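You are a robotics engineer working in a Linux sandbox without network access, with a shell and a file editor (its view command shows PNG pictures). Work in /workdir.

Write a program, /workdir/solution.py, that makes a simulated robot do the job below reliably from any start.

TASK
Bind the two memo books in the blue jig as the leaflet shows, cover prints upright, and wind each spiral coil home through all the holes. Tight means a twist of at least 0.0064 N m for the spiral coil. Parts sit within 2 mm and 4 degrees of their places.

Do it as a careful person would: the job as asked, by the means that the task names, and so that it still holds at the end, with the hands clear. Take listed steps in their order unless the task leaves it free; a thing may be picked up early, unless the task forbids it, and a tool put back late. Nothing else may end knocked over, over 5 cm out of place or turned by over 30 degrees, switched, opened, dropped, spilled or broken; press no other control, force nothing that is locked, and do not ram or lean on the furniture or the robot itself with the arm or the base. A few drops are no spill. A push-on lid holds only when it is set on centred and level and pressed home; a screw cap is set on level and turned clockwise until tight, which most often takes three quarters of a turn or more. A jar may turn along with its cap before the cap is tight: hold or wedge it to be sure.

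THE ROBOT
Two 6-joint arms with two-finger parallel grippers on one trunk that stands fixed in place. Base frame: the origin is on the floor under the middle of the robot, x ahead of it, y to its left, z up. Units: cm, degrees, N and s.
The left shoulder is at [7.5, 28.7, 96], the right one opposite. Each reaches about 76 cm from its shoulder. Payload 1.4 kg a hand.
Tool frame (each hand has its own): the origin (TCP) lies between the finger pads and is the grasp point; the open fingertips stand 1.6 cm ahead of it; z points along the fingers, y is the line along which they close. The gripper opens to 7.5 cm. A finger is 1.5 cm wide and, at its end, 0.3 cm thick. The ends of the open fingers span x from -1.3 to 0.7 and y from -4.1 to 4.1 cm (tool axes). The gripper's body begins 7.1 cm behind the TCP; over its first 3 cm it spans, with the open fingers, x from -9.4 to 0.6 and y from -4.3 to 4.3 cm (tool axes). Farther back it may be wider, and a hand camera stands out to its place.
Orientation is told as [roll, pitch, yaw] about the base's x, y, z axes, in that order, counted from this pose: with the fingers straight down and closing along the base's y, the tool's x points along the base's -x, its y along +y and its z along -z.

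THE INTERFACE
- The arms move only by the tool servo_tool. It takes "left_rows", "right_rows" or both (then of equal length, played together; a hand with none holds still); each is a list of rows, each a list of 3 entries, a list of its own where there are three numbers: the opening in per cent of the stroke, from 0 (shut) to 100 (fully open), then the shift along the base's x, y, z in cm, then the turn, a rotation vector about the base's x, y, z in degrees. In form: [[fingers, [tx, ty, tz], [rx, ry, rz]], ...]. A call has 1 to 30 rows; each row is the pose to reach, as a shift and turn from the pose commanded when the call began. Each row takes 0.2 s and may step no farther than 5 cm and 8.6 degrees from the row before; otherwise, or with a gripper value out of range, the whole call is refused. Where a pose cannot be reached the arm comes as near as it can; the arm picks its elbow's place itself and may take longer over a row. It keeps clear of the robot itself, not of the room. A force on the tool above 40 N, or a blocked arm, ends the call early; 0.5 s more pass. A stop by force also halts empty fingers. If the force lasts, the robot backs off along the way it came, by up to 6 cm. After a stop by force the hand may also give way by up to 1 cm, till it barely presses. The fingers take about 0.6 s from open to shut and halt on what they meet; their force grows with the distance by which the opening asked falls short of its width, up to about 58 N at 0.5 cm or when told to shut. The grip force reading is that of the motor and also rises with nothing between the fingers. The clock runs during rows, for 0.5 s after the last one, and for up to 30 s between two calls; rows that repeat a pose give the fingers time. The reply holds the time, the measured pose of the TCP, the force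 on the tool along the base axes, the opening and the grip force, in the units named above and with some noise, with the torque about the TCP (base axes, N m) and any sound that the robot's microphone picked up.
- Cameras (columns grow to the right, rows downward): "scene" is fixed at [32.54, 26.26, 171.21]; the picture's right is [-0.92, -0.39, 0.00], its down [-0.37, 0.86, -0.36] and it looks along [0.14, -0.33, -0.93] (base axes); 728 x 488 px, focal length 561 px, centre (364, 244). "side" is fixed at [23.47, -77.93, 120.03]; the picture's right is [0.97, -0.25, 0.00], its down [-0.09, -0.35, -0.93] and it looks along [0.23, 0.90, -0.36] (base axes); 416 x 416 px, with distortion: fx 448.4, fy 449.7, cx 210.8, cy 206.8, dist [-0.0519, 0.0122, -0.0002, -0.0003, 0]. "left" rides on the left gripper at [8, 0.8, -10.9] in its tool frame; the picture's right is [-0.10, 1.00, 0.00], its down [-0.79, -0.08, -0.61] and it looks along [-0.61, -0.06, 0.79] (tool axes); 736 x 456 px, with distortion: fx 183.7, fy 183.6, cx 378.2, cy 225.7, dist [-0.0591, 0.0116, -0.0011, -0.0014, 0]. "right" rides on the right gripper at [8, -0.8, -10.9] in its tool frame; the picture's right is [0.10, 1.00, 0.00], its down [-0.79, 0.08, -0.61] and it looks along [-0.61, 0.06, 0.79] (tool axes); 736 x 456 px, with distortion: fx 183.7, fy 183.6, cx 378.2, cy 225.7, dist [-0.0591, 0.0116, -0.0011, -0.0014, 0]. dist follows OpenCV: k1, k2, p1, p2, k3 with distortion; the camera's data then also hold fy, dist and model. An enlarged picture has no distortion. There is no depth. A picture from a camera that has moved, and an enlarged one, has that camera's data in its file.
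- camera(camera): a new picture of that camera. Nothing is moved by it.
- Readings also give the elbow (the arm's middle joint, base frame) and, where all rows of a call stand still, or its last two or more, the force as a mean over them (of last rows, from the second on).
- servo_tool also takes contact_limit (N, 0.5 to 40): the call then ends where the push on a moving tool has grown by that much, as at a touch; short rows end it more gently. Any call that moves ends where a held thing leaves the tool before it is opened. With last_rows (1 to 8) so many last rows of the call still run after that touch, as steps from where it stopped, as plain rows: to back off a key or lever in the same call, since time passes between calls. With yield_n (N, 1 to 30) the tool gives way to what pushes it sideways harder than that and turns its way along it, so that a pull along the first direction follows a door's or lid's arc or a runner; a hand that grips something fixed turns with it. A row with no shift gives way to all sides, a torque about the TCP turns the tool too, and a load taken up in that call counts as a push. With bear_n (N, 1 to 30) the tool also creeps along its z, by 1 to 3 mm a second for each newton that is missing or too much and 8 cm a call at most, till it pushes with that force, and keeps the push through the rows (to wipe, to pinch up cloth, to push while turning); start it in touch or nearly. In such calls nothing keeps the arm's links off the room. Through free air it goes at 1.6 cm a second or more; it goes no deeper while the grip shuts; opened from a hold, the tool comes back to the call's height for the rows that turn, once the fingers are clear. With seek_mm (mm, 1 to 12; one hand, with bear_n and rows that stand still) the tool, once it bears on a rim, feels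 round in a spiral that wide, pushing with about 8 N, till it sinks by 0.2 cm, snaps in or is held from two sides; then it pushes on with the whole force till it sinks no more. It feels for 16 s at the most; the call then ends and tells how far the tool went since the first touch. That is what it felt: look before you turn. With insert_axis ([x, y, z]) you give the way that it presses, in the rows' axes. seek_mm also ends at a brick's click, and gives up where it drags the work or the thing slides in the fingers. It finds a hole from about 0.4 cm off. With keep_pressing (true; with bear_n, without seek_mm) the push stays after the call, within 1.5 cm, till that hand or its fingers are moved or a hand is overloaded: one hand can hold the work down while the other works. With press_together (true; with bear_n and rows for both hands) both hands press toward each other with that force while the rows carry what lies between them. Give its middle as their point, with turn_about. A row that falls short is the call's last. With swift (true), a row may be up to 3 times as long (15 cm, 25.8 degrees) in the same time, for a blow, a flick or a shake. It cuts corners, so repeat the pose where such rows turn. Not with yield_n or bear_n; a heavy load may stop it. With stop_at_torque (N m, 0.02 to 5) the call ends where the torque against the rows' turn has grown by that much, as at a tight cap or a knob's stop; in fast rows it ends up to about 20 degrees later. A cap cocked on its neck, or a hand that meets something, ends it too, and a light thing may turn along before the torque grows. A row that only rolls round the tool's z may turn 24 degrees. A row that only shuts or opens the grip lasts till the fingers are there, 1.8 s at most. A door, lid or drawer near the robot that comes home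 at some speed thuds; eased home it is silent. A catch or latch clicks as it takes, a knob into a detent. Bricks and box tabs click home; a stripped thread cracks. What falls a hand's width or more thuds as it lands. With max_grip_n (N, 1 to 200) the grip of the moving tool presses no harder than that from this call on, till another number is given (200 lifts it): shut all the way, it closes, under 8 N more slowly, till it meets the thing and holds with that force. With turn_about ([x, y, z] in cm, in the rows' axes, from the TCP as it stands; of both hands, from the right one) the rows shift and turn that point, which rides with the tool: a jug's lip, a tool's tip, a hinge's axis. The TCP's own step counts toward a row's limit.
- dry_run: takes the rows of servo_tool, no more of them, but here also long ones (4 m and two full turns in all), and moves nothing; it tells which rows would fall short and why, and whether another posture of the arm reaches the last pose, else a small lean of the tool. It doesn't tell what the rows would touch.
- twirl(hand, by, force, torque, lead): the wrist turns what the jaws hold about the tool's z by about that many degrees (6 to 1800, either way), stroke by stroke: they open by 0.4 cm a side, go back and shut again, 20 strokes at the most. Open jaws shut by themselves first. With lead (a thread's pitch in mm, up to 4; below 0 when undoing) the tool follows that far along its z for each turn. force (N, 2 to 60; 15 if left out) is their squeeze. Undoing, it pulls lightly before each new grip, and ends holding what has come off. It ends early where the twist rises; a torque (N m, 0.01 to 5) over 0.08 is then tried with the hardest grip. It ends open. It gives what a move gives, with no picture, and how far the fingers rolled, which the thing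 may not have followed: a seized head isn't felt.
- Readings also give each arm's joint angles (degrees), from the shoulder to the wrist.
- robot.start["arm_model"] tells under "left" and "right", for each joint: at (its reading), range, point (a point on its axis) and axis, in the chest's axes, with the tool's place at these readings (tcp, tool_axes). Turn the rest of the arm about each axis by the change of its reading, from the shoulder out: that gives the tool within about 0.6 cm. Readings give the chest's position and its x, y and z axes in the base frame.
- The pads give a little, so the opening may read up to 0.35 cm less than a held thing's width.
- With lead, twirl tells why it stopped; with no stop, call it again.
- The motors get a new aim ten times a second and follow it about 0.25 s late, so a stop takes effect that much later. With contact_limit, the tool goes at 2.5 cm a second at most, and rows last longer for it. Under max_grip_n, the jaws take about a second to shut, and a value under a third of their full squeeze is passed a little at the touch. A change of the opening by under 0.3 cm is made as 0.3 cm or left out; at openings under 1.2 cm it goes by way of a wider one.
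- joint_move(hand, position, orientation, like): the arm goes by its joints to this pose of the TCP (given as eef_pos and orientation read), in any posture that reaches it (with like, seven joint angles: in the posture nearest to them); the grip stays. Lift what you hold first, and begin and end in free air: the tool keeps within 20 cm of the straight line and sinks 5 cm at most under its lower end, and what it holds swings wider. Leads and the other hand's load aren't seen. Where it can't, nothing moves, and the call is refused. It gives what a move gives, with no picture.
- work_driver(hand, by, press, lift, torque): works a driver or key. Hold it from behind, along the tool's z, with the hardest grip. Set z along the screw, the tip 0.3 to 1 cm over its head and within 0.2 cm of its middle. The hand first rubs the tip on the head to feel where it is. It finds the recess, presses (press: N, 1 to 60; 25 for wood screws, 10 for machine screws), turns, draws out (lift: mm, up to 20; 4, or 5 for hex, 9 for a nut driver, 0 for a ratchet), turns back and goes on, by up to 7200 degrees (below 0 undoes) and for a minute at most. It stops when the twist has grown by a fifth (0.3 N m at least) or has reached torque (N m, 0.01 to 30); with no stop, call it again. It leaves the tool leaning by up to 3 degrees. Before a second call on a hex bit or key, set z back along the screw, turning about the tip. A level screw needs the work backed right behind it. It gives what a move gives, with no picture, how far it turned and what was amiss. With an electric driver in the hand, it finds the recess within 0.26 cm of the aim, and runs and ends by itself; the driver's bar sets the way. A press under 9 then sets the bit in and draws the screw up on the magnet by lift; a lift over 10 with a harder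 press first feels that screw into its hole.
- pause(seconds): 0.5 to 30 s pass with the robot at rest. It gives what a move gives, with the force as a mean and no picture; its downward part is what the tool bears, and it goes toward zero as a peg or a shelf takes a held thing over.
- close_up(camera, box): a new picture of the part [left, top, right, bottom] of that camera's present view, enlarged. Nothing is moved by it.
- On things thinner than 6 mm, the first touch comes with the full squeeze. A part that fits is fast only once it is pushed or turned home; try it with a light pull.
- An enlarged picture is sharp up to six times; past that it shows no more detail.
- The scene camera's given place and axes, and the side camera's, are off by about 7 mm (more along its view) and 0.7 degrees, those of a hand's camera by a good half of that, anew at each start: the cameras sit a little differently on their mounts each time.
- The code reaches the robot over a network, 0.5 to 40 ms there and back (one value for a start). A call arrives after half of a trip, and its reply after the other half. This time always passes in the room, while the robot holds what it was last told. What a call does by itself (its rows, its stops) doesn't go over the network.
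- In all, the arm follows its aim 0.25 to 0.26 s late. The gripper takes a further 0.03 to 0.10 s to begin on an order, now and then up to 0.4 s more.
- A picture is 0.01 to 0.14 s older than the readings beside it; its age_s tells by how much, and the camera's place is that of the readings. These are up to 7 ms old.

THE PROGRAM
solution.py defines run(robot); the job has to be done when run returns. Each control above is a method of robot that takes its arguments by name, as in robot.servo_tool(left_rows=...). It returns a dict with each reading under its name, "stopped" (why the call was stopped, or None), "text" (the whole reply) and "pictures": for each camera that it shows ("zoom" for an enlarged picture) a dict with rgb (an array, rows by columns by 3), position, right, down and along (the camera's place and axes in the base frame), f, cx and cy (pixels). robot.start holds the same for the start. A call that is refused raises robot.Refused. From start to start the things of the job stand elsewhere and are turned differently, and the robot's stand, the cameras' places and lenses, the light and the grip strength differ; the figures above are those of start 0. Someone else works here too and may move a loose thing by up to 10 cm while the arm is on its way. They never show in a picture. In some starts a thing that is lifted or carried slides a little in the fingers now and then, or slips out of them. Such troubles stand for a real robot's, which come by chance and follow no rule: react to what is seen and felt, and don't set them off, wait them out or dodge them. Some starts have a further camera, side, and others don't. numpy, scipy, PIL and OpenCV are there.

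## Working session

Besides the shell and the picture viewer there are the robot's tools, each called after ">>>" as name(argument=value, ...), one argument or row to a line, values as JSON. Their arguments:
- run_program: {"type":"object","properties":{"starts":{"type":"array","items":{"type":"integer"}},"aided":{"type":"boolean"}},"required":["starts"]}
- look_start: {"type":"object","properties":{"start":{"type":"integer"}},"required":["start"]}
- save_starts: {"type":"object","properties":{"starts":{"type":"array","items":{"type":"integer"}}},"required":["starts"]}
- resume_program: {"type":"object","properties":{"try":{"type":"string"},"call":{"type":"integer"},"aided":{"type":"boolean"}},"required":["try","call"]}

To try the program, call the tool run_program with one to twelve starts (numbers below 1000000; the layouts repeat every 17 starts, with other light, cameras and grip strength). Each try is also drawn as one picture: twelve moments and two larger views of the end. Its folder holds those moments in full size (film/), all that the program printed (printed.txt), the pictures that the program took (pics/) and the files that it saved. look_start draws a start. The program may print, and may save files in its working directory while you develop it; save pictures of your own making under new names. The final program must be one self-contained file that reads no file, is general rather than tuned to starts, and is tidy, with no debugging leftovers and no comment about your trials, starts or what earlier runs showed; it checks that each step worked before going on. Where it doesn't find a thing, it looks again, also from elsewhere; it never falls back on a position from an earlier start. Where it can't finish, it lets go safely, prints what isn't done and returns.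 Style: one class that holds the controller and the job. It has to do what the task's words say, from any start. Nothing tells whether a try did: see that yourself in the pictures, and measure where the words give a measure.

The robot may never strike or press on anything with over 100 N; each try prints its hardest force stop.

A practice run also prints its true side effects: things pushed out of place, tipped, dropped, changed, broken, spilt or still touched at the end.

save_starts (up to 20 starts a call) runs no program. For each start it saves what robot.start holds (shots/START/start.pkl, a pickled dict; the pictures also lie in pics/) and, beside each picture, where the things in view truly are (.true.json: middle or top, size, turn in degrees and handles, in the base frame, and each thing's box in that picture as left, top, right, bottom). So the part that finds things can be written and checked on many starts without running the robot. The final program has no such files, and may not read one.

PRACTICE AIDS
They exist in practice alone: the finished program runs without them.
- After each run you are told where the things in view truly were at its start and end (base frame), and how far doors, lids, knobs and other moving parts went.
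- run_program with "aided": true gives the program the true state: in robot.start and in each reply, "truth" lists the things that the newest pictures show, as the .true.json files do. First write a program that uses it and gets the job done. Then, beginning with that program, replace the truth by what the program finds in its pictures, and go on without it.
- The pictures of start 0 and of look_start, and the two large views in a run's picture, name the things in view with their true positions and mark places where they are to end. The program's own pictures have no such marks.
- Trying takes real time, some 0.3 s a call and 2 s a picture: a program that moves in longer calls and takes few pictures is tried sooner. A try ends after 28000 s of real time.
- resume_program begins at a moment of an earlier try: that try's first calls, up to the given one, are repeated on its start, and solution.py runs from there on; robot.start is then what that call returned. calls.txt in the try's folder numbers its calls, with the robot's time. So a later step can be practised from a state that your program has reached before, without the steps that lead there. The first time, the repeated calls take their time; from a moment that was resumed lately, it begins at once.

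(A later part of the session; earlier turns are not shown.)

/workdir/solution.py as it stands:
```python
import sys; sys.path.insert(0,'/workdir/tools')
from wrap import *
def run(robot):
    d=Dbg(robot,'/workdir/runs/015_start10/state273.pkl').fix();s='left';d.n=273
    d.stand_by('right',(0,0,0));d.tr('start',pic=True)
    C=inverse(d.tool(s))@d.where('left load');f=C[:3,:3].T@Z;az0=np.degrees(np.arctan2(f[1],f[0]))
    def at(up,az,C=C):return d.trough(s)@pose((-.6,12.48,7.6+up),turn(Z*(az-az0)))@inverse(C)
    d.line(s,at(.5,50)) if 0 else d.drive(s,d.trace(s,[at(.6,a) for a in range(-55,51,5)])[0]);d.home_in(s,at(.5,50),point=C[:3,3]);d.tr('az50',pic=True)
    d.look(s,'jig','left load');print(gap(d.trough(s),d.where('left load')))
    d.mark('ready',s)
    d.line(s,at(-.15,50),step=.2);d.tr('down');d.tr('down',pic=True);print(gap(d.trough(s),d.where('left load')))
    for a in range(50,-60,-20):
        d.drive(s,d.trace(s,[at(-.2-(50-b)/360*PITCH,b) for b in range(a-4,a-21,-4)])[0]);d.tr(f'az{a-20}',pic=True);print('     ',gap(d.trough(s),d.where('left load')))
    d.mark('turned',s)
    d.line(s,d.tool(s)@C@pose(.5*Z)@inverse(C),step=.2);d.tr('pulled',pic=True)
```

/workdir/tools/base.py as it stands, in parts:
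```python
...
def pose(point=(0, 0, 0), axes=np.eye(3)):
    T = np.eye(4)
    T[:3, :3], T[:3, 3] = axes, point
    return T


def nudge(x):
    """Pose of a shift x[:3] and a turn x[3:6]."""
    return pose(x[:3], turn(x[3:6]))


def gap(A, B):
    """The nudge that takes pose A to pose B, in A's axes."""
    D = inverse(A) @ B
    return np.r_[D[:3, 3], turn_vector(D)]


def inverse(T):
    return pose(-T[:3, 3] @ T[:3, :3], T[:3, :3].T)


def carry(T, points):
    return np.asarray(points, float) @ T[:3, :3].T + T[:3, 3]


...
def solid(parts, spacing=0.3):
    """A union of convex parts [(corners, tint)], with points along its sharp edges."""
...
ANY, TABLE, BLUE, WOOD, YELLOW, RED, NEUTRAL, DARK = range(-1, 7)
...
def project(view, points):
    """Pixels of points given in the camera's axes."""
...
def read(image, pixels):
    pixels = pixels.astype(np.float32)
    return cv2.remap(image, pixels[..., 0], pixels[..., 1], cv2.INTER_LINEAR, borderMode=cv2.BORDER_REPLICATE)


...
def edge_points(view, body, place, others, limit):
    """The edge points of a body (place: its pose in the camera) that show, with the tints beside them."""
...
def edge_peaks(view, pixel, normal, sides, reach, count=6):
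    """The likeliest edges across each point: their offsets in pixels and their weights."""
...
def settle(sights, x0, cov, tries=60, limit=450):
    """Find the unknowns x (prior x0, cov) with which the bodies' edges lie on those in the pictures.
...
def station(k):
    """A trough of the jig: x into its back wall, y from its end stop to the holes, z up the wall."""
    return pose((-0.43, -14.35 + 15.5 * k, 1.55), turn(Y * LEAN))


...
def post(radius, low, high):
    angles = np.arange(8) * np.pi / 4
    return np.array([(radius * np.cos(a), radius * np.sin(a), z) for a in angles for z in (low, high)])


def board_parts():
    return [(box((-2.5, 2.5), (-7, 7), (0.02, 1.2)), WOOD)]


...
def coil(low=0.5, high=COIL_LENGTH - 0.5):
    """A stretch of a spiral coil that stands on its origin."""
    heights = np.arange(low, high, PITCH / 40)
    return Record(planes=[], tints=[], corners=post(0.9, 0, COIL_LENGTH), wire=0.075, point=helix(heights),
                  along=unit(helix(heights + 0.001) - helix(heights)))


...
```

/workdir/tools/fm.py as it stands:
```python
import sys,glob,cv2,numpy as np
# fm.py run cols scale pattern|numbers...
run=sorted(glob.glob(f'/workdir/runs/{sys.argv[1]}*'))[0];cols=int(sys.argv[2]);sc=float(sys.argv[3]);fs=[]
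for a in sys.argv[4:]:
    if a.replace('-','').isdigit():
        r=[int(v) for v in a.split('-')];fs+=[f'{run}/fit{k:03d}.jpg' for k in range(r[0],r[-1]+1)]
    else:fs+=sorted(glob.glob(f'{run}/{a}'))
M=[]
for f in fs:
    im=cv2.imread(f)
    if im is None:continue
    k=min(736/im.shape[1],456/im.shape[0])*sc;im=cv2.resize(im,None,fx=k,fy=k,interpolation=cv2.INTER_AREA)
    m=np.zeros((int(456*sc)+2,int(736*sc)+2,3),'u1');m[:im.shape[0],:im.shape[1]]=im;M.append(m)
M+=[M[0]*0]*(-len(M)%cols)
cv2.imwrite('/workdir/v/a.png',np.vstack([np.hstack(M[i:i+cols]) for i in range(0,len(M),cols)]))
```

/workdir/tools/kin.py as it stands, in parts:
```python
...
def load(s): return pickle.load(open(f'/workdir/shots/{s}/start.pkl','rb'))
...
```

```bash
cd /workdir; ls runs/017_start10 runs/017_start10/* | head -80; cat runs/017_start10/printed.txt; cat shots/10/pics/000_scene.true.json 2>/dev/null | head -150; ls shots/10 shots/10/pics
```

```text
runs/017_start10/calls.txt
runs/017_start10/film.png
runs/017_start10/fit084.jpg
runs/017_start10/fit085.jpg
runs/017_start10/peek275_start.jpg
runs/017_start10/peek281_az50.jpg
runs/017_start10/peek284_down.jpg
runs/017_start10/peek286_az30.jpg
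runs/017_start10/peek288_az10.jpg
runs/017_start10/peek290_az-10.jpg
runs/017_start10/peek292_az-30.jpg
runs/017_start10/peek294_az-50.jpg
runs/017_start10/peek296_az-70.jpg
runs/017_start10/peek298_pulled.jpg
runs/017_start10/printed.txt
runs/017_start10/solution.py
runs/017_start10/state282.pkl
runs/017_start10/state296.pkl

runs/017_start10:
calls.txt
film
film.png
fit084.jpg
fit085.jpg
peek275_start.jpg
peek281_az50.jpg
peek284_down.jpg
peek286_az30.jpg
peek288_az10.jpg
peek290_az-10.jpg
peek292_az-30.jpg
peek294_az-50.jpg
peek296_az-70.jpg
peek298_pulled.jpg
pics
printed.txt
solution.py
state282.pkl
state296.pkl

runs/017_start10/film:
00_377s.png
01_377s.png
02_377s.png
03_398s.png
04_398s.png
05_398s.png
06_398s.png
07_398s.png
08_398s.png
09_399s.png
10_399s.png
11_399s.png

runs/017_start10/pics:
317_zoom.json
317_zoom.png
323_zoom.json
323_zoom.png
324_zoom.json
324_zoom.png
326_zoom.json
326_zoom.png
328_zoom.json
328_zoom.png
330_zoom.json
330_zoom.png
332_zoom.json
332_zoom.png
334_zoom.json
334_zoom.png
336_zoom.json
336_zoom.png
339_zoom.json
339_zoom.png
341_zoom.json
341_zoom.png
   travel right room 9.91 need 2.0 0 0 q [ 41.49  -4.39 107.15  44.5   90.3    2.11]
start 275  ba [52.4, 17.0, 79.3] -90.0 15 fr [51.4, 17.1, 79.6] -90.0 15 sp [54.2, 23.8, 88.2] -114.0 15 | F [-6.5, -0.8, -1.4] w 1.77 5.8
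az50 281  ba [52.3, 16.9, 79.4] -90.0 14 fr [51.4, 17.1, 79.6] -90.0 14 sp [54.3, 22.7, 87.9] -4.0 16 | F [1.8, -0.3, -0.6] w 1.77 6.5
   fit84 l jig [-0.32  0.2   0.31  0.06  0.59 -0.12] sd [0.07 0.02 0.17 0.65 0.39 0.31] share 0.55 surprise 3 
   fit85 l left load [ 0.04  0.01  0.16  0.21  0.24 -0.01] sd [0.05 0.06 0.02 0.93 0.63 4.47] share 0.67 surprise 23 
[-0.41 12.27  7.81 -0.24  0.01 85.14]
== ready left call 282 t=386.7
down 283  ba [52.4, 17.0, 79.3] -90.0 15 fr [51.4, 17.1, 79.6] -90.0 15 sp [54.4, 22.7, 87.8] -4.0 15 | F [5.9, -2.4, 2.6] w 1.77 6.1
down 284  ba [52.4, 17.0, 79.3] -90.0 15 fr [51.4, 17.1, 79.6] -90.0 15 sp [54.4, 22.7, 87.8] -4.0 15 | F [5.9, -2.4, 2.6] w 1.77 6.1
[-0.2  12.45  7.71 -1.11 -0.62 84.84]
az30 286  ba [52.4, 17.0, 79.4] -90.0 15 fr [51.4, 17.1, 79.7] -90.0 15 sp [54.4, 22.6, 87.8] -23.0 15 | F [6.5, -1.3, 2.2] w 1.77 6.1
      [-0.09 12.4   7.81 -1.27 -0.92 66.22]
az10 288  ba [52.4, 17.0, 79.3] -90.0 15 fr [51.4, 17.1, 79.6] -90.0 15 sp [54.5, 22.3, 87.7] -45.0 15 | F [6.0, -2.1, 2.4] w 1.77 6.1
      [ 0.15 12.03  7.86 -0.75 -1.31 44.63]
az-10 290  ba [52.4, 17.0, 79.3] -90.0 15 fr [51.3, 17.1, 79.6] -90.0 13 sp [54.4, 22.2, 87.8] -65.0 15 | F [4.2, -2.6, 2.5] w 1.77 6.7
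      [ 0.01 11.84  7.83 -0.52 -1.67 23.94]
az-30 292  ba [52.4, 17.0, 79.3] -90.0 15 fr [51.3, 17.1, 79.6] -90.0 13 sp [54.5, 22.8, 87.9] -84.0 14 | F [-5.3, -1.2, 3.8] w 1.77 6.3
      [ 0.08 12.32  7.92 -0.12 -2.16  4.56]
az-50 294  ba [52.4, 17.0, 79.3] -90.0 15 fr [51.1, 17.0, 79.7] -90.0 11 sp [54.3, 22.9, 87.8] -103.0 14 | F [-5.2, -1.3, 3.0] w 1.77 5.7
      [ -0.33  12.46   7.6    1.32  -1.27 -15.18]
az-70 296  ba [52.4, 17.0, 79.3] -90.0 15 fr [51.1, 17.0, 79.7] -90.0 10 sp [54.1, 23.3, 87.8] -114.0 13 | F [-4.6, 0.0, 4.9] w 1.73 4.9
      [ -0.78  12.57   7.22   1.21  -0.36 -34.87]
== turned left call 296 t=397.7
pulled 298  ba [52.3, 17.0, 79.4] -90.0 14 fr [50.9, 17.0, 79.7] -90.0 7 sp [53.7, 23.4, 87.9] -114.0 14 | F [-7.6, -1.1, 2.6] w 1.73 3.8
{"time_s": 0.0, "things": [{"name": "back board", "centre": [42.5, 27.4, 78.4], "size": [12.7, 0.2, 7.6], "yaw": -106.0, "tilt": 0, "foot_top_z": [74.6, 82.2], "box": [306, 197, 333, 231]}, {"name": "squared block", "centre": [39.1, 28.4, 78.4], "size": [12.7, 0.4, 7.6], "yaw": -106.0, "tilt": 0, "foot_top_z": [74.6, 82.2], "box": [280, 203, 322, 243]}, {"name": "ruled block", "centre": [35.6, 29.4, 78.4], "size": [12.7, 0.4, 7.6], "yaw": -106.0, "tilt": 0, "foot_top_z": [74.6, 82.2], "box": [265, 207, 309, 254]}, {"name": "front cover", "centre": [32.1, 30.3, 78.4], "size": [12.7, 0.2, 7.6], "yaw": -106.0, "tilt": 0, "foot_top_z": [74.6, 82.2], "box": [254, 217, 297, 265]}, {"name": "back board", "centre": [43.2, -5.5, 78.4], "size": [12.7, 0.2, 7.6], "yaw": -87.0, "tilt": 0, "foot_top_z": [74.6, 82.2], "box": [422, 255, 484, 294]}, {"name": "squared block", "centre": [39.6, -5.6, 78.4], "size": [12.7, 0.4, 7.6], "yaw": -87.0, "tilt": 0, "foot_top_z": [74.6, 82.2], "box": [415, 270, 477, 309]}, {"name": "ruled block",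 "centre": [36.0, -5.8, 78.4], "size": [12.7, 0.4, 7.6], "yaw": -87.0, "tilt": 0, "foot_top_z": [74.6, 82.2], "box": [407, 285, 469, 325]}, {"name": "front cover", "centre": [32.4, -6.0, 78.4], "size": [12.7, 0.2, 7.6], "yaw": -87.0, "tilt": 0, "foot_top_z": [74.6, 82.2], "box": [400, 302, 462, 340]}, {"name": "spiral coil", "centre": [37.7, 15.0, 80.1], "size": [1.8, 1.8, 9.8], "yaw": -62.0, "tilt": 0, "foot_top_z": [75.2, 85.0], "box": [346, 235, 356, 259]}, {"name": "spiral coil", "centre": [41.5, 8.0, 80.1], "size": [1.8, 1.8, 9.8], "yaw": -62.0, "tilt": 0, "foot_top_z": [75.2, 85.0], "box": [385, 236, 395, 259]}, {"name": "sheet rack", "centre": [37.3, 28.9, 75.3], "size": [10.0, 13.8, 2.6], "yaw": -106.0, "tilt": 0, "foot_top_z": [74.0, 76.6], "box": [254, 203, 334, 266]}, {"name": "peg board", "centre": [39.6, 11.5, 76.1], "size": [14.0, 5.0, 4.2], "yaw": -62.0, "tilt": 0, "foot_top_z": [74.0, 78.2], "box": [337, 245, 404, 270]}, {"name": "type galley", "centre": [41.5, -65.5, 74.4], "size": [12.0, 21.0, 0.8], "yaw": -90.0, "tilt": 0, "foot_top_z": [74.0, 74.8], "box": [677, 376, 728, 488]}, {"name": "sheet rack", "centre": [37.8, -5.7, 75.3], "size": [10.0, 13.8, 2.6], "yaw": -87.0, "tilt": 0, "foot_top_z": [74.0, 76.6], "box": [403, 268, 473, 343]}, {"name": "leaflet", "centre": [70.1, 8.8, 87.3], "size": [42.0, 19.3, 26.5], "yaw": -90.0, "tilt": 0, "foot_top_z": [74.0, 100.5], "box": [345, 20, 577, 228]}]}shots/10:
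pics
start.pkl

shots/10/pics:
000_left.json
000_left.png
000_left.true.json
000_right.json
000_right.png
000_right.true.json
000_scene.json
000_scene.png
000_scene.true.json
000_side.json
000_side.png
000_side.true.json
```

```bash
cd /workdir; python3 tools/fm.py 017 3 0.8 'peek*'
```

```text
(no output)
```

View /workdir/v/a.png

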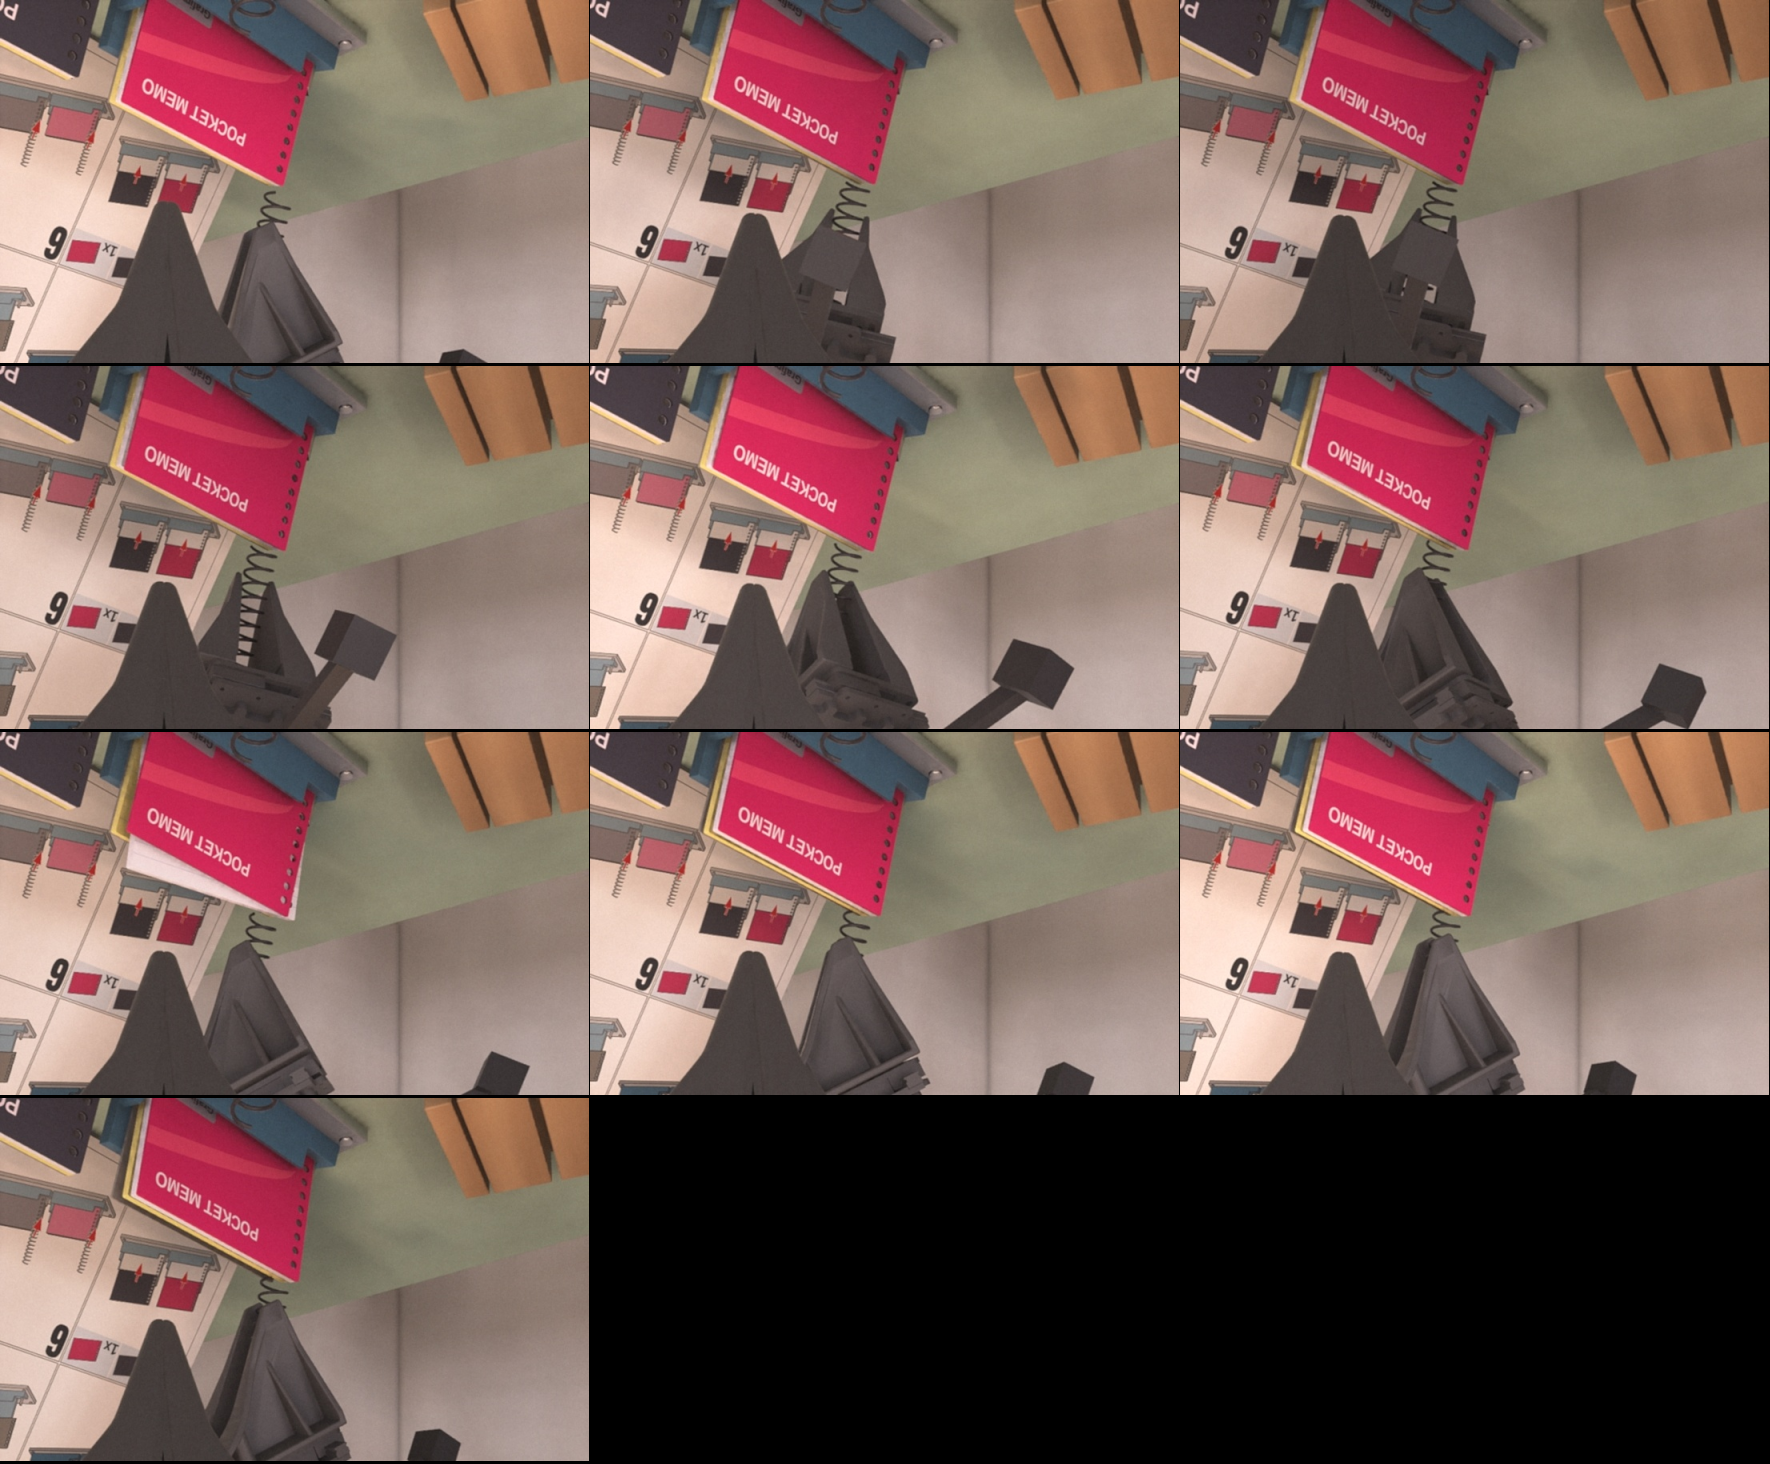

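```bash
cd /workdir; ls runs/014_start10 runs/015_start10 runs/016_start10; cat runs/015_start10/solution.py; cat runs/015_start10/printed.txt; cat runs/014_start10/solution.py; cat tools/t_reach.py
```

```text
runs/014_start10:
b0.pkl
b0.png
b1.pkl
b1.png
b2.pkl
b2.png
b3.pkl
b3.png
c4.pkl
c4.png
c5.pkl
c5.png
c6.pkl
c6.png
c7.pkl
c7.png
calls.txt
film
film.png
fit072.jpg
fit073.jpg
fit074.jpg
fit075.jpg
fit076.jpg
fit077.jpg
fit078.jpg
fit079.jpg
pics
printed.txt
solution.py

runs/015_start10:
calls.txt
film
film.png
fit072.jpg
fit073.jpg
fit074.jpg
fit075.jpg
fit076.jpg
fit077.jpg
fit078.jpg
fit079.jpg
fit080.jpg
fit081.jpg
fit082.jpg
fit083.jpg
peek274_coil.jpg
pics
printed.txt
solution.py
state263.pkl
state273.pkl

runs/016_start10:
calls.txt
film
film.png
printed.txt
solution.py
import sys; sys.path.insert(0,'/workdir/tools')
from wrap import *
def run(robot):
    d=Dbg(robot,'/workdir/runs/013_start10/state244.pkl').fix();s='left';al=40
    d.grip(s,3.6)
    goal=lambda up:d.where('peg board')@pose((0,4,1.2+3.5+up),leaning(-35,al))@pose(-.3*Z)
    d.travel(s,goal(9));d.loosen('peg board',[.5,.5,0,0,0,2]);d.look(s,'peg board')
    d.line(s,goal(3)@pose(-2*Z));d.look(s,'peg board')
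    d.expect('coil',coil(),d.where('peg board')@pose((0,4,1.2)),[.15,.15,.4,1,1,.01]);d.look(s,'coil',border=1.5)
    d.line(s,goal(0));d.home_in(s,goal(0));d.look(s,'coil',border=1.5)
    held=inverse(d.tool(s))@d.where('coil');d.things.pop('coil');d.pegged=[-4]
    for F in(3,8):
        print('width',d.grip(s,0,F),d.now['left_gripper_force'],d.now['text'][-300:])
    d.expect('left load',coil(),held,[.15,.2,.3,2,2,.01],s);d.look(s,'left load',border=1.5);d.truth()
    d.line(s,shifted(d.tool(s),4.5*Z),step=.5);d.loosen('left load',[.1,.1,.2,1,1,0]);d.look(s,'left load',border=1.5);d.truth()
    d.stand_by('right');d.mark('picked',s)
    def over(up,az=-60):
        tip=d.trough(s)@pose((-.6,12.75,7.6+up));C=inverse(d.tool(s))@d.where('left load')
        f=C[:3,:3].T@Z;return tip@pose(axes=turn(Z*(az-np.degrees(np.arctan2(f[1],f[0])))))@inverse(C)
    d.travel(s,over(2.5));d.look(s,'jig','left load');d.line(s,over(.6));d.look(s,'jig','left load');d.look('right','jig','left load')
    d.home_in(s,over(.5),point=(inverse(d.tool(s))@d.where('left load'))[:3,3]);d.mark('coil',s)
    print(gap(d.trough(s),d.where('left load')))
   travel left room 1.39 need 1.24 0 0 q [ 31.64   2.56 133.31   6.5  106.44  21.  ]
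   fit72 l peg board [ 0.07  0.78  0.21 -0.12 -0.35  0.14] sd [0.04 0.03 0.06 0.33 0.42 0.2 ] share 0.57 surprise 3 
   fit73 l peg board [ 0.07 -0.14 -0.06 -0.06 -0.07 -0.14] sd [0.04 0.03 0.04 0.21 0.27 0.19] share 0.62 surprise 3 
   fit74 l coil [ 0.12 -0.01  0.18  0.45  0.66  0.04] sd [0.02 0.02 0.02 0.21 0.21 4.45] share 0.73 surprise 1 
   fit75 l coil [ 0.12 -0.11  0.02  0.   -0.01  0.05] sd [0.02 0.01 0.01 0.24 0.24 4.46] share 0.72 surprise 2 
width 1.77 4.0 opening: 0.0
right_gripper_force: 44.0
right_joint angles: [42.2, -4.9, 0.0, 106.1, 45.7, 91.0, 2.2]
right_elbow: [5.82, -30.19, 122.3]
left joints allow a turn about the tool's z of: [140.0, -100.0]
chest position: [-0.02, -0.01, 96.0]
chest axes: [[1.0, 0.0, 0.0], [0.0, 1.0, 0.0], [0.0, 0.0, 1.0]]
width 1.77 5.6 opening: 0.0
right_gripper_force: 44.6
right_joint angles: [42.2, -4.9, 0.0, 106.1, 45.7, 91.0, 2.2]
right_elbow: [5.82, -30.19, 122.3]
left joints allow a turn about the tool's z of: [140.0, -100.0]
chest position: [-0.02, -0.01, 96.0]
chest axes: [[1.0, 0.0, 0.0], [0.0, 1.0, 0.0], [0.0, 0.0, 1.0]]
   fit76 l left load [ 0.08 -0.18  0.12 -0.14  0.04 -0.  ] sd [0.02 0.03 0.01 0.49 0.27 4.47] share 0.69 surprise 1 
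      truth {'name': 'spiral coil', 'centre': [37.7, 15.1, 80.1], 'size': [1.8, 1.8, 9.8], 'yaw': -62.0, 'tilt': 0, 'foot_top_z': [75.2, 85.0]}
      truth {'name': 'spiral coil', 'centre': [41.5, 8.0, 80.1], 'size': [1.8, 1.8, 9.8], 'yaw': -62.0, 'tilt': 0, 'foot_top_z': [75.2, 85.0]}
   fit77 l left load [ 0.    0.01 -0.   -0.06 -0.05 -0.  ] sd [0.02 0.03 0.01 0.4  0.29 4.47] share 0.75 surprise 0 
      truth {'name': 'spiral coil', 'centre': [37.9, 14.9, 84.7], 'size': [1.8, 1.8, 9.8], 'yaw': -61.0, 'tilt': 1, 'foot_top_z': [79.8, 89.6]}
      truth {'name': 'spiral coil', 'centre': [41.6, 7.8, 80.1], 'size': [1.8, 1.8, 9.8], 'yaw': -63.0, 'tilt': 0, 'foot_top_z': [75.2, 85.0]}
   travel right room 9.91 need 2.0 0 0 q [ 41.72  -4.37 107.11  44.35  90.25   2.  ]
== picked left call 263 t=365.0
   travel left room 2.58 need 2.0 0 4 q [  0.22  52.03  52.94  67.3   56.74 -51.33]
   fit78 l jig [-0.2   0.23  0.16  0.47 -0.04 -0.13] sd [0.02 0.07 0.12 0.5  0.55 0.09] share 0.51 surprise 3 
   fit79 l left load [ 0.01 -0.   -0.    0.14  0.08  0.  ] sd [0.05 0.06 0.02 0.87 0.62 4.47] share 0.65 surprise 0 
   fit80 l jig [ 0.09  0.1   0.18  0.03 -0.02  0.09] sd [0.01 0.06 0.11 0.5  0.45 0.08] share 0.62 surprise 2 
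   fit81 l left load [-0.01 -0.    0.1   0.02 -0.12 -0.01] sd [0.05 0.06 0.01 0.84 0.6  4.47] share 0.66 surprise 8 
   fit82 r jig [ 0.14 -0.32 -0.19 -0.18  0.33 -0.38] sd [0.09 0.06 0.11 0.28 1.09 0.28] share 0.42 surprise 1 
   fit83 r left load [-0.14 -0.02  0.15  0.11  0.03  0.08] sd [1.15 3.29 0.72 3.26 3.18 4.47] share 0.51 surprise 4 
== coil left call 273 t=378.0
      truth back board [52.4, 17.0, 79.3] -90.0 15
      truth squared block [52.1, 17.0, 79.4] -90.0 15
      truth ruled block [51.7, 17.1, 79.5] -90.0 15
      truth front cover [51.4, 17.1, 79.6] -90.0 15
      truth spiral coil [54.3, 23.8, 88.2] -114.0 15
[ -0.64  12.83   8.1    0.13   0.1  -24.77]
import sys; sys.path.insert(0,'/workdir/tools')
from wrap import *
def run(robot):
    d=Dbg(robot,'/workdir/runs/013_start10/state244.pkl')
    print(d.things.keys());s='left';d.grip(s,7.5)
    k=0
    for head,pitch,up in((0,35,13),(-45,35,13),(-90,35,12),(-90,10,12)):
        T=d.trough(s);d.travel(s,pose(carry(T,(-.6,12.8,up)),leaning(head,pitch)))
        d.look(s,'jig');d.snap(s,f'b{k}',carry(d.trough(s),box((-1.2,0),(11,14),(0,8))));k+=1
    for head,pitch in((0,35),(-45,45),(-90,45),(-90,10)):
        P=d.where('peg board');d.travel(s,pose(carry(P,(0,4,15)),leaning(head,pitch)))
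        d.look(s,'peg board');d.snap(s,f'c{k}',carry(d.where('peg board'),box((-1,1),(3,5),(0,11))));k+=1
    d.truth()
from bind import *
from kin import load
st=load(0);C={h:chain_of(st,h) for h in SIDES}
for J in((47,-.5),(47,9.5),(52,14.5),(57,9.5),(62,-.5),(62,9.5)):
  for k in(1,0):
    S=pose((*J,74))@station(k);out=''
    for h in SIDES:
      out+=' | '+h[0]
      for al in(20,30,40,50,60):
        ok=[]
        for az in range(-110,111,10):
            good=True
            for up in(9,11.5):
                T=S@pose((-.6,12.75,up),leaning(az,al))@pose(-.5*Z)
                q,m=solve(C[h],T,C[h].at,4,60);good&=m<.05 and q[2]>22
                if not good:break
            if good:ok.append(az)
        runs=np.split(np.array(ok),np.flatnonzero(np.diff(ok)>10)+1) if ok else [[]]
        r=max(runs,key=len);out+=f' {al}:'+(f'{r[0]:4d}..{r[-1]:<4d}' if len(r) else '    --    ')
    print(J,k,out)
```

```bash
cd /workdir; python3 tools/fm.py 014 2 1.3 c5.png c6.png b0.png b1.png
```

```text
(no output)
```

View /workdir/v/a.png

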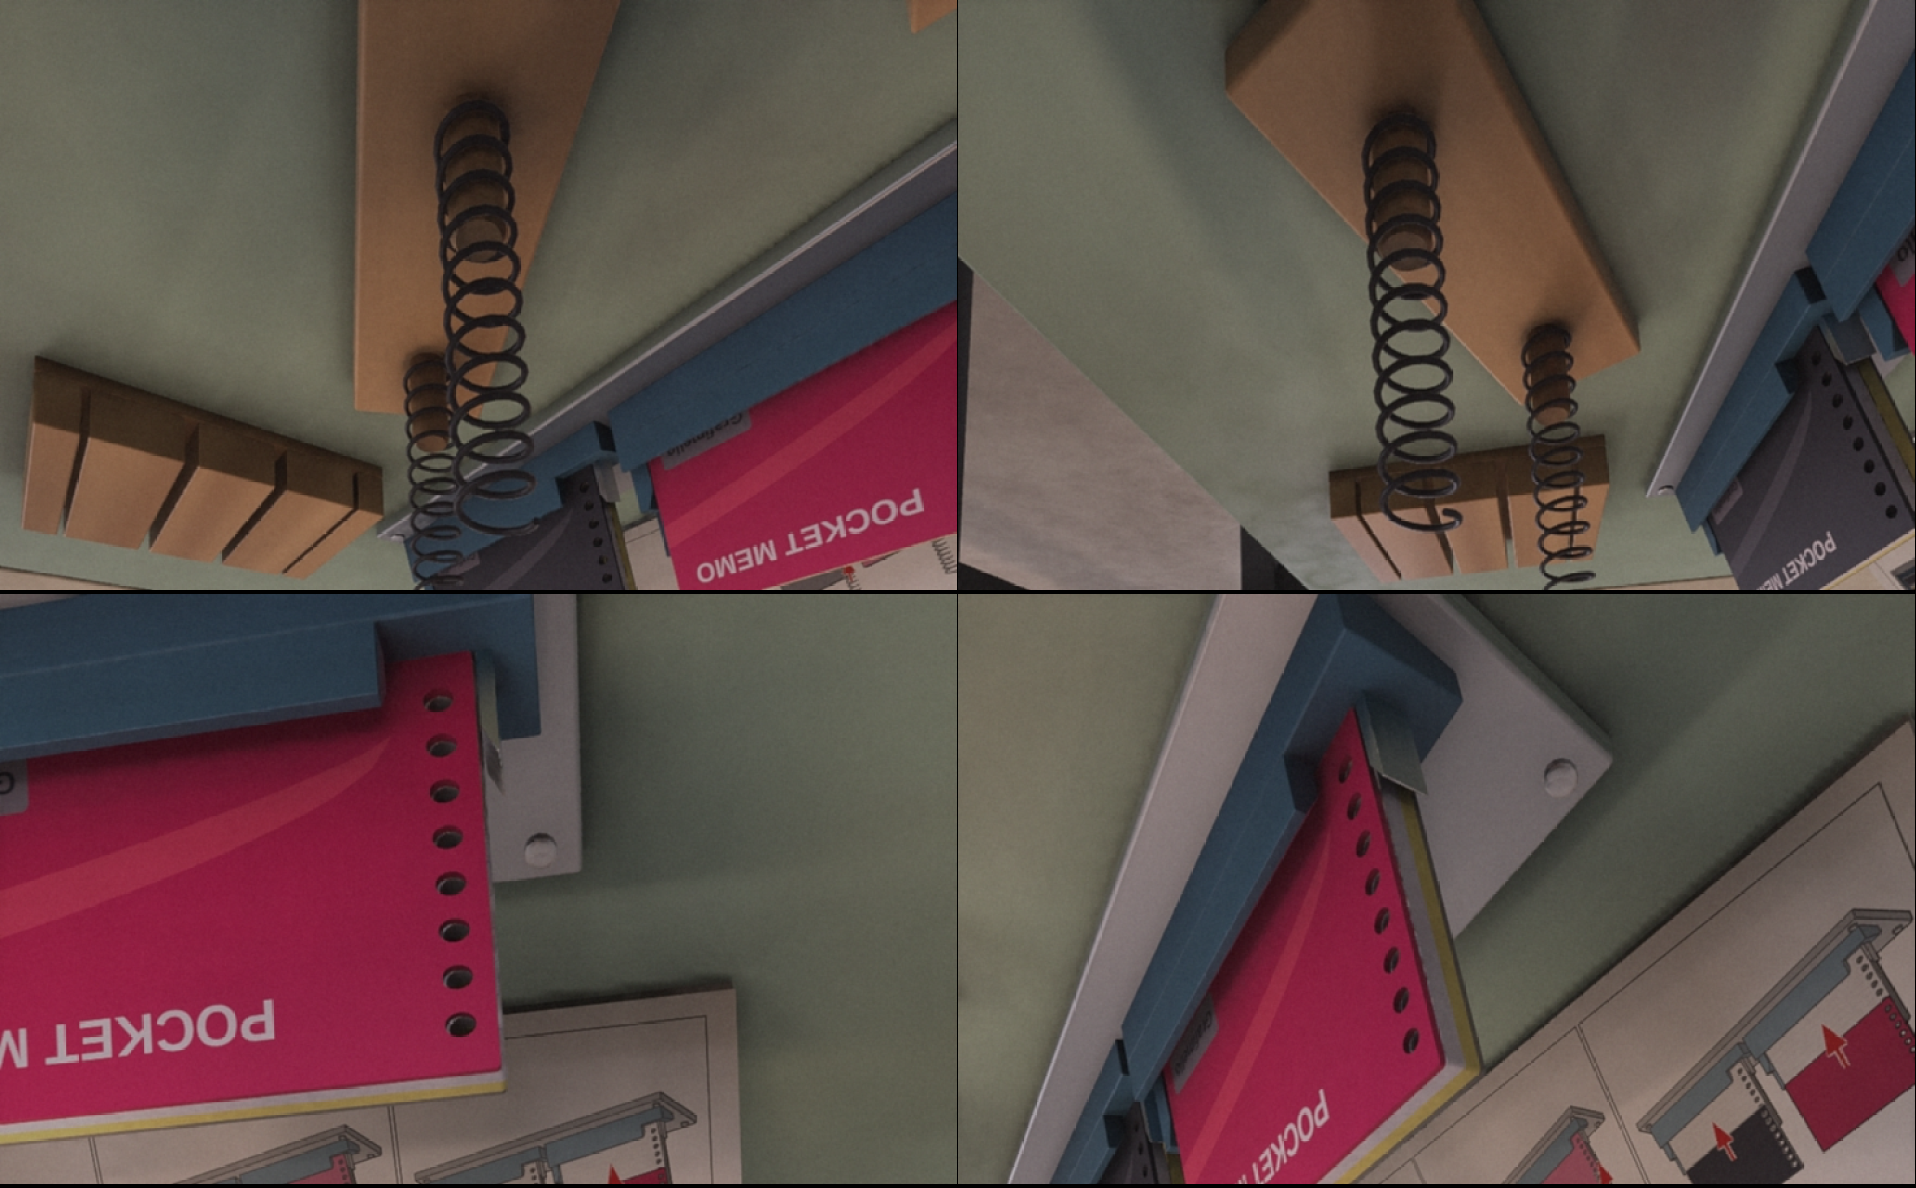

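```bash
cd /workdir/tools; cat > t_coil.py <<'E'
import pickle,base
from base import *
from scipy.optimize import least_squares
np.set_printoptions(precision=3,suppress=True,linewidth=200)
def hel(h,P,R):
    a=2*np.pi*h/P;return np.stack([R*np.cos(a),R*np.sin(a),h],-1)
for f in('c4','c5','c6','c7'):
    v,cam,tool,W,truth=pickle.load(open(f'../runs/014_start10/{f}.pkl','rb'))
    B0=inverse(cam)@W['peg board'];board=solid(board_parts()+[(post(.55,1.2,4.2)+Y*y,WOOD) for y in()],.15)
    x,G,sh=settle([(v,board,lambda x:B0@nudge(x),lambda x:[])],np.zeros(6),np.diag([.2,.2,.2,.5,.5,.5])**2);B=B0@nudge(x)
    print(f,'board',x,sh)
    for P in(.835,.8467,.856,.865):
        base.PITCH=P;c=coil(.6,9.2);C0=B@pose((0,4,1.2))
        x,G,sh=settle([(v,c,lambda x:C0@nudge(x),lambda x:[])],np.zeros(6),np.diag([.2,.2,.4,1,1,.01])**2,limit=900);C=C0@nudge(x)
        # refine with radius and wire free
        pt,px,n,sides=edge_points(v,c,C,[],900);off,w=edge_peaks(v,px,n,sides,5)
        s=w*np.exp(-.5*(off/1.5)**2);k=s.argmax(1);o=off[np.arange(len(k)),k];ok=s.max(1)>.2
        tgt=(px*n).sum(1)+o;core=c.point;idx=np.argmin(np.linalg.norm(pt[:,None]-core[None],axis=2),1);fl=(pt-core[idx])/.075
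        def r(p):
            q=core[idx]*[p[6]/.81,p[6]/.81,1]+fl*p[7];return np.r_[((project(v,carry(C@nudge(np.r_[p[:5],0]),q))*n).sum(1)-tgt)[ok],p[5]]
        S=least_squares(r,[0,0,0,0,0,0,.81,.075],loss='soft_l1',f_scale=.5)
        print('  P',P,gap(C0,C@nudge(np.r_[S.x[:5],0])),'R,wire',S.x[6:],'rms',np.sqrt(np.mean(S.fun**2)).round(2),ok.mean().round(2),'eye',inverse(C)[:3,3].round(1))
E
python3 t_coil.py
```

```text
c4 board [ 0.057  0.831 -0.053  0.176 -1.111 -0.293] 0.6454545454545455
  P 0.835 [-0.344  0.418  0.168  0.233  1.533  0.004] R,wire [0.789 0.077] rms 0.37 0.65 eye [-10.7   6.3  18.1]
  P 0.8467 [-0.218  0.342 -0.06   0.171  1.41   0.002] R,wire [0.797 0.077] rms 0.4 0.67 eye [-10.6   6.3  18.4]
  P 0.856 [-0.118  0.28  -0.242  0.119  1.335  0.001] R,wire [0.804 0.078] rms 0.38 0.66 eye [-10.6   6.3  18.6]
  P 0.865 [ 0.012  0.211  0.419  0.126  1.348 -0.001] R,wire [0.813 0.078] rms 0.34 0.68 eye [-10.6   6.3  17.9]
c5 board [ 0.123  0.542  0.234  0.953 -1.144  0.715] 0.7792207792207793
  P 0.835 [ 0.001  0.65   0.629 -0.847  1.405  0.012] R,wire [0.788 0.075] rms 0.39 0.69 eye [-3.2 12.1 14.7]
  P 0.8467 [ 0.041  0.485  0.43  -0.921  1.383  0.007] R,wire [0.797 0.076] rms 0.35 0.68 eye [-3.2 12.1 15. ]
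  P 0.856 [ 0.072  0.351  0.268 -0.941  1.384  0.003] R,wire [0.806 0.077] rms 0.37 0.69 eye [-3.3 12.1 15.2]
  P 0.865 [ 0.101  0.23   0.118 -0.979  1.37  -0.001] R,wire [0.814 0.078] rms 0.38 0.71 eye [-3.3 12.1 15.4]
c6 board [-0.132  0.303  0.022  0.983 -0.304  0.148] 0.4069767441860465
  P 0.835 [ 0.247  0.858  0.818 -1.004  0.193 -0.003] R,wire [0.791 0.072] rms 0.4 0.72 eye [ 7.2 10.3 14.7]
  P 0.8467 [ 0.145  0.709  0.608 -0.984  0.17  -0.001] R,wire [0.803 0.073] rms 0.4 0.72 eye [ 7.3 10.3 15. ]
  P 0.856 [ 0.064  0.591  0.441 -0.957  0.158  0.   ] R,wire [0.812 0.074] rms 0.41 0.73 eye [ 7.3 10.3 15.2]
  P 0.865 [-0.016  0.48   0.286 -0.985  0.202  0.001] R,wire [0.821 0.075] rms 0.45 0.74 eye [ 7.3 10.3 15.3]
c7 board [-0.578  0.523 -0.008 -0.007 -0.34  -0.286] 0.41964285714285715
  P 0.835 [ 0.236  0.433  1.076 -0.489  0.81   0.002] R,wire [0.786 0.077] rms 0.39 0.56 eye [ 5.7  7.2 22.2]
  P 0.8467 [ 0.142  0.325  0.733 -0.42   0.788  0.001] R,wire [0.8   0.079] rms 0.45 0.55 eye [ 5.7  7.1 22.4]
  P 0.856 [ 0.062  0.23   0.434 -0.335  0.731 -0.   ] R,wire [0.813 0.08 ] rms 0.6 0.55 eye [ 5.6  7.1 22.5]
  P 0.865 [-0.     0.146  0.174 -0.293  0.664 -0.001] R,wire [0.821 0.08 ] rms 0.45 0.55 eye [ 5.6  7.1 22.7]
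```

```bash
cd /workdir/tools; cat > t_hole.py <<'E'
import pickle,base
from base import *
np.set_printoptions(precision=3,suppress=True,linewidth=200)
out=[]
for f in('b0','b1'):
    v,cam,tool,W,truth=pickle.load(open(f'../runs/014_start10/{f}.pkl','rb'))
    T=inverse(cam)@W['jig']@station(1)
    ys,zs=np.arange(10.5,13.5,.01),np.arange(8.3,-.7,-.01)
    P=np.stack(np.meshgrid(-1.2,ys,zs,indexing='ij'),-1)[0].transpose(1,0,2)
    im=read(v.rgb,project(v,carry(T,P)));out.append(im)
    red=(im[...,0].astype(int)-im[...,1]>45).astype('u1')
    n,lab,st,ce=cv2.connectedComponentsWithStats(1-red)
    H=np.array([(ys[0]+c[0]*.01,zs[0]-c[1]*.01,s[2]*.01,s[3]*.01) for s,c in zip(st[1:],ce[1:]) if 1000<s[4]<4000]);print(H,np.diff(H[:,1]))
    col=np.flatnonzero(red[:,int((H[:,0].mean()+.42-10.5)*100)]);print('top,bottom',zs[col[0]],zs[col[-1]],'edge',[ys[np.flatnonzero(red[r])[-1]] for r in(150,400,700)])
cv2.imwrite('../v/a.png',np.hstack(out)[::2,::2,::-1])
E
python3 t_hole.py
```

```text
[[12.049  6.579  0.53   0.39 ]
 [12.053  5.713  0.53   0.38 ]
 [12.055  4.843  0.53   0.38 ]
 [12.061  3.978  0.52   0.37 ]
 [12.064  3.115  0.53   0.35 ]
 [12.067  2.246  0.52   0.34 ]
 [12.067  1.375  0.53   0.34 ]
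 [12.065  0.498  0.55   0.36 ]] [-0.867 -0.87  -0.865 -0.863 -0.869 -0.87  -0.878]
top,bottom 7.500000000000018 -0.3499999999998149 edge [np.float64(12.719999999999953), np.float64(12.739999999999952), np.float64(12.749999999999952)]
[[11.883  6.509  0.5    0.37 ]
 [11.884  5.634  0.48   0.36 ]
 [11.878  4.766  0.49   0.35 ]
 [11.873  3.892  0.5    0.34 ]
 [11.856  3.025  0.5    0.34 ]
 [11.851  2.141  0.5    0.35 ]
 [11.835  1.27   0.5    0.34 ]
 [11.812  0.365  0.54   0.43 ]] [-0.875 -0.868 -0.874 -0.867 -0.884 -0.872 -0.905]
top,bottom 7.490000000000018 -0.439999999999813 edge [np.float64(12.659999999999954), np.float64(12.629999999999955), np.float64(12.539999999999957)]
```

```bash
cd /workdir; sed -i 's/^PITCH, COIL_RADIUS, COIL_LENGTH = .*/PITCH, COIL_RADIUS, COIL_LENGTH = 0.847, 0.8, 9.8/; s/wire=0.075/wire=0.08/' tools/base.py; python3 tools/fm.py 015 2 1.2 77 81
```

```text
(no output)
```

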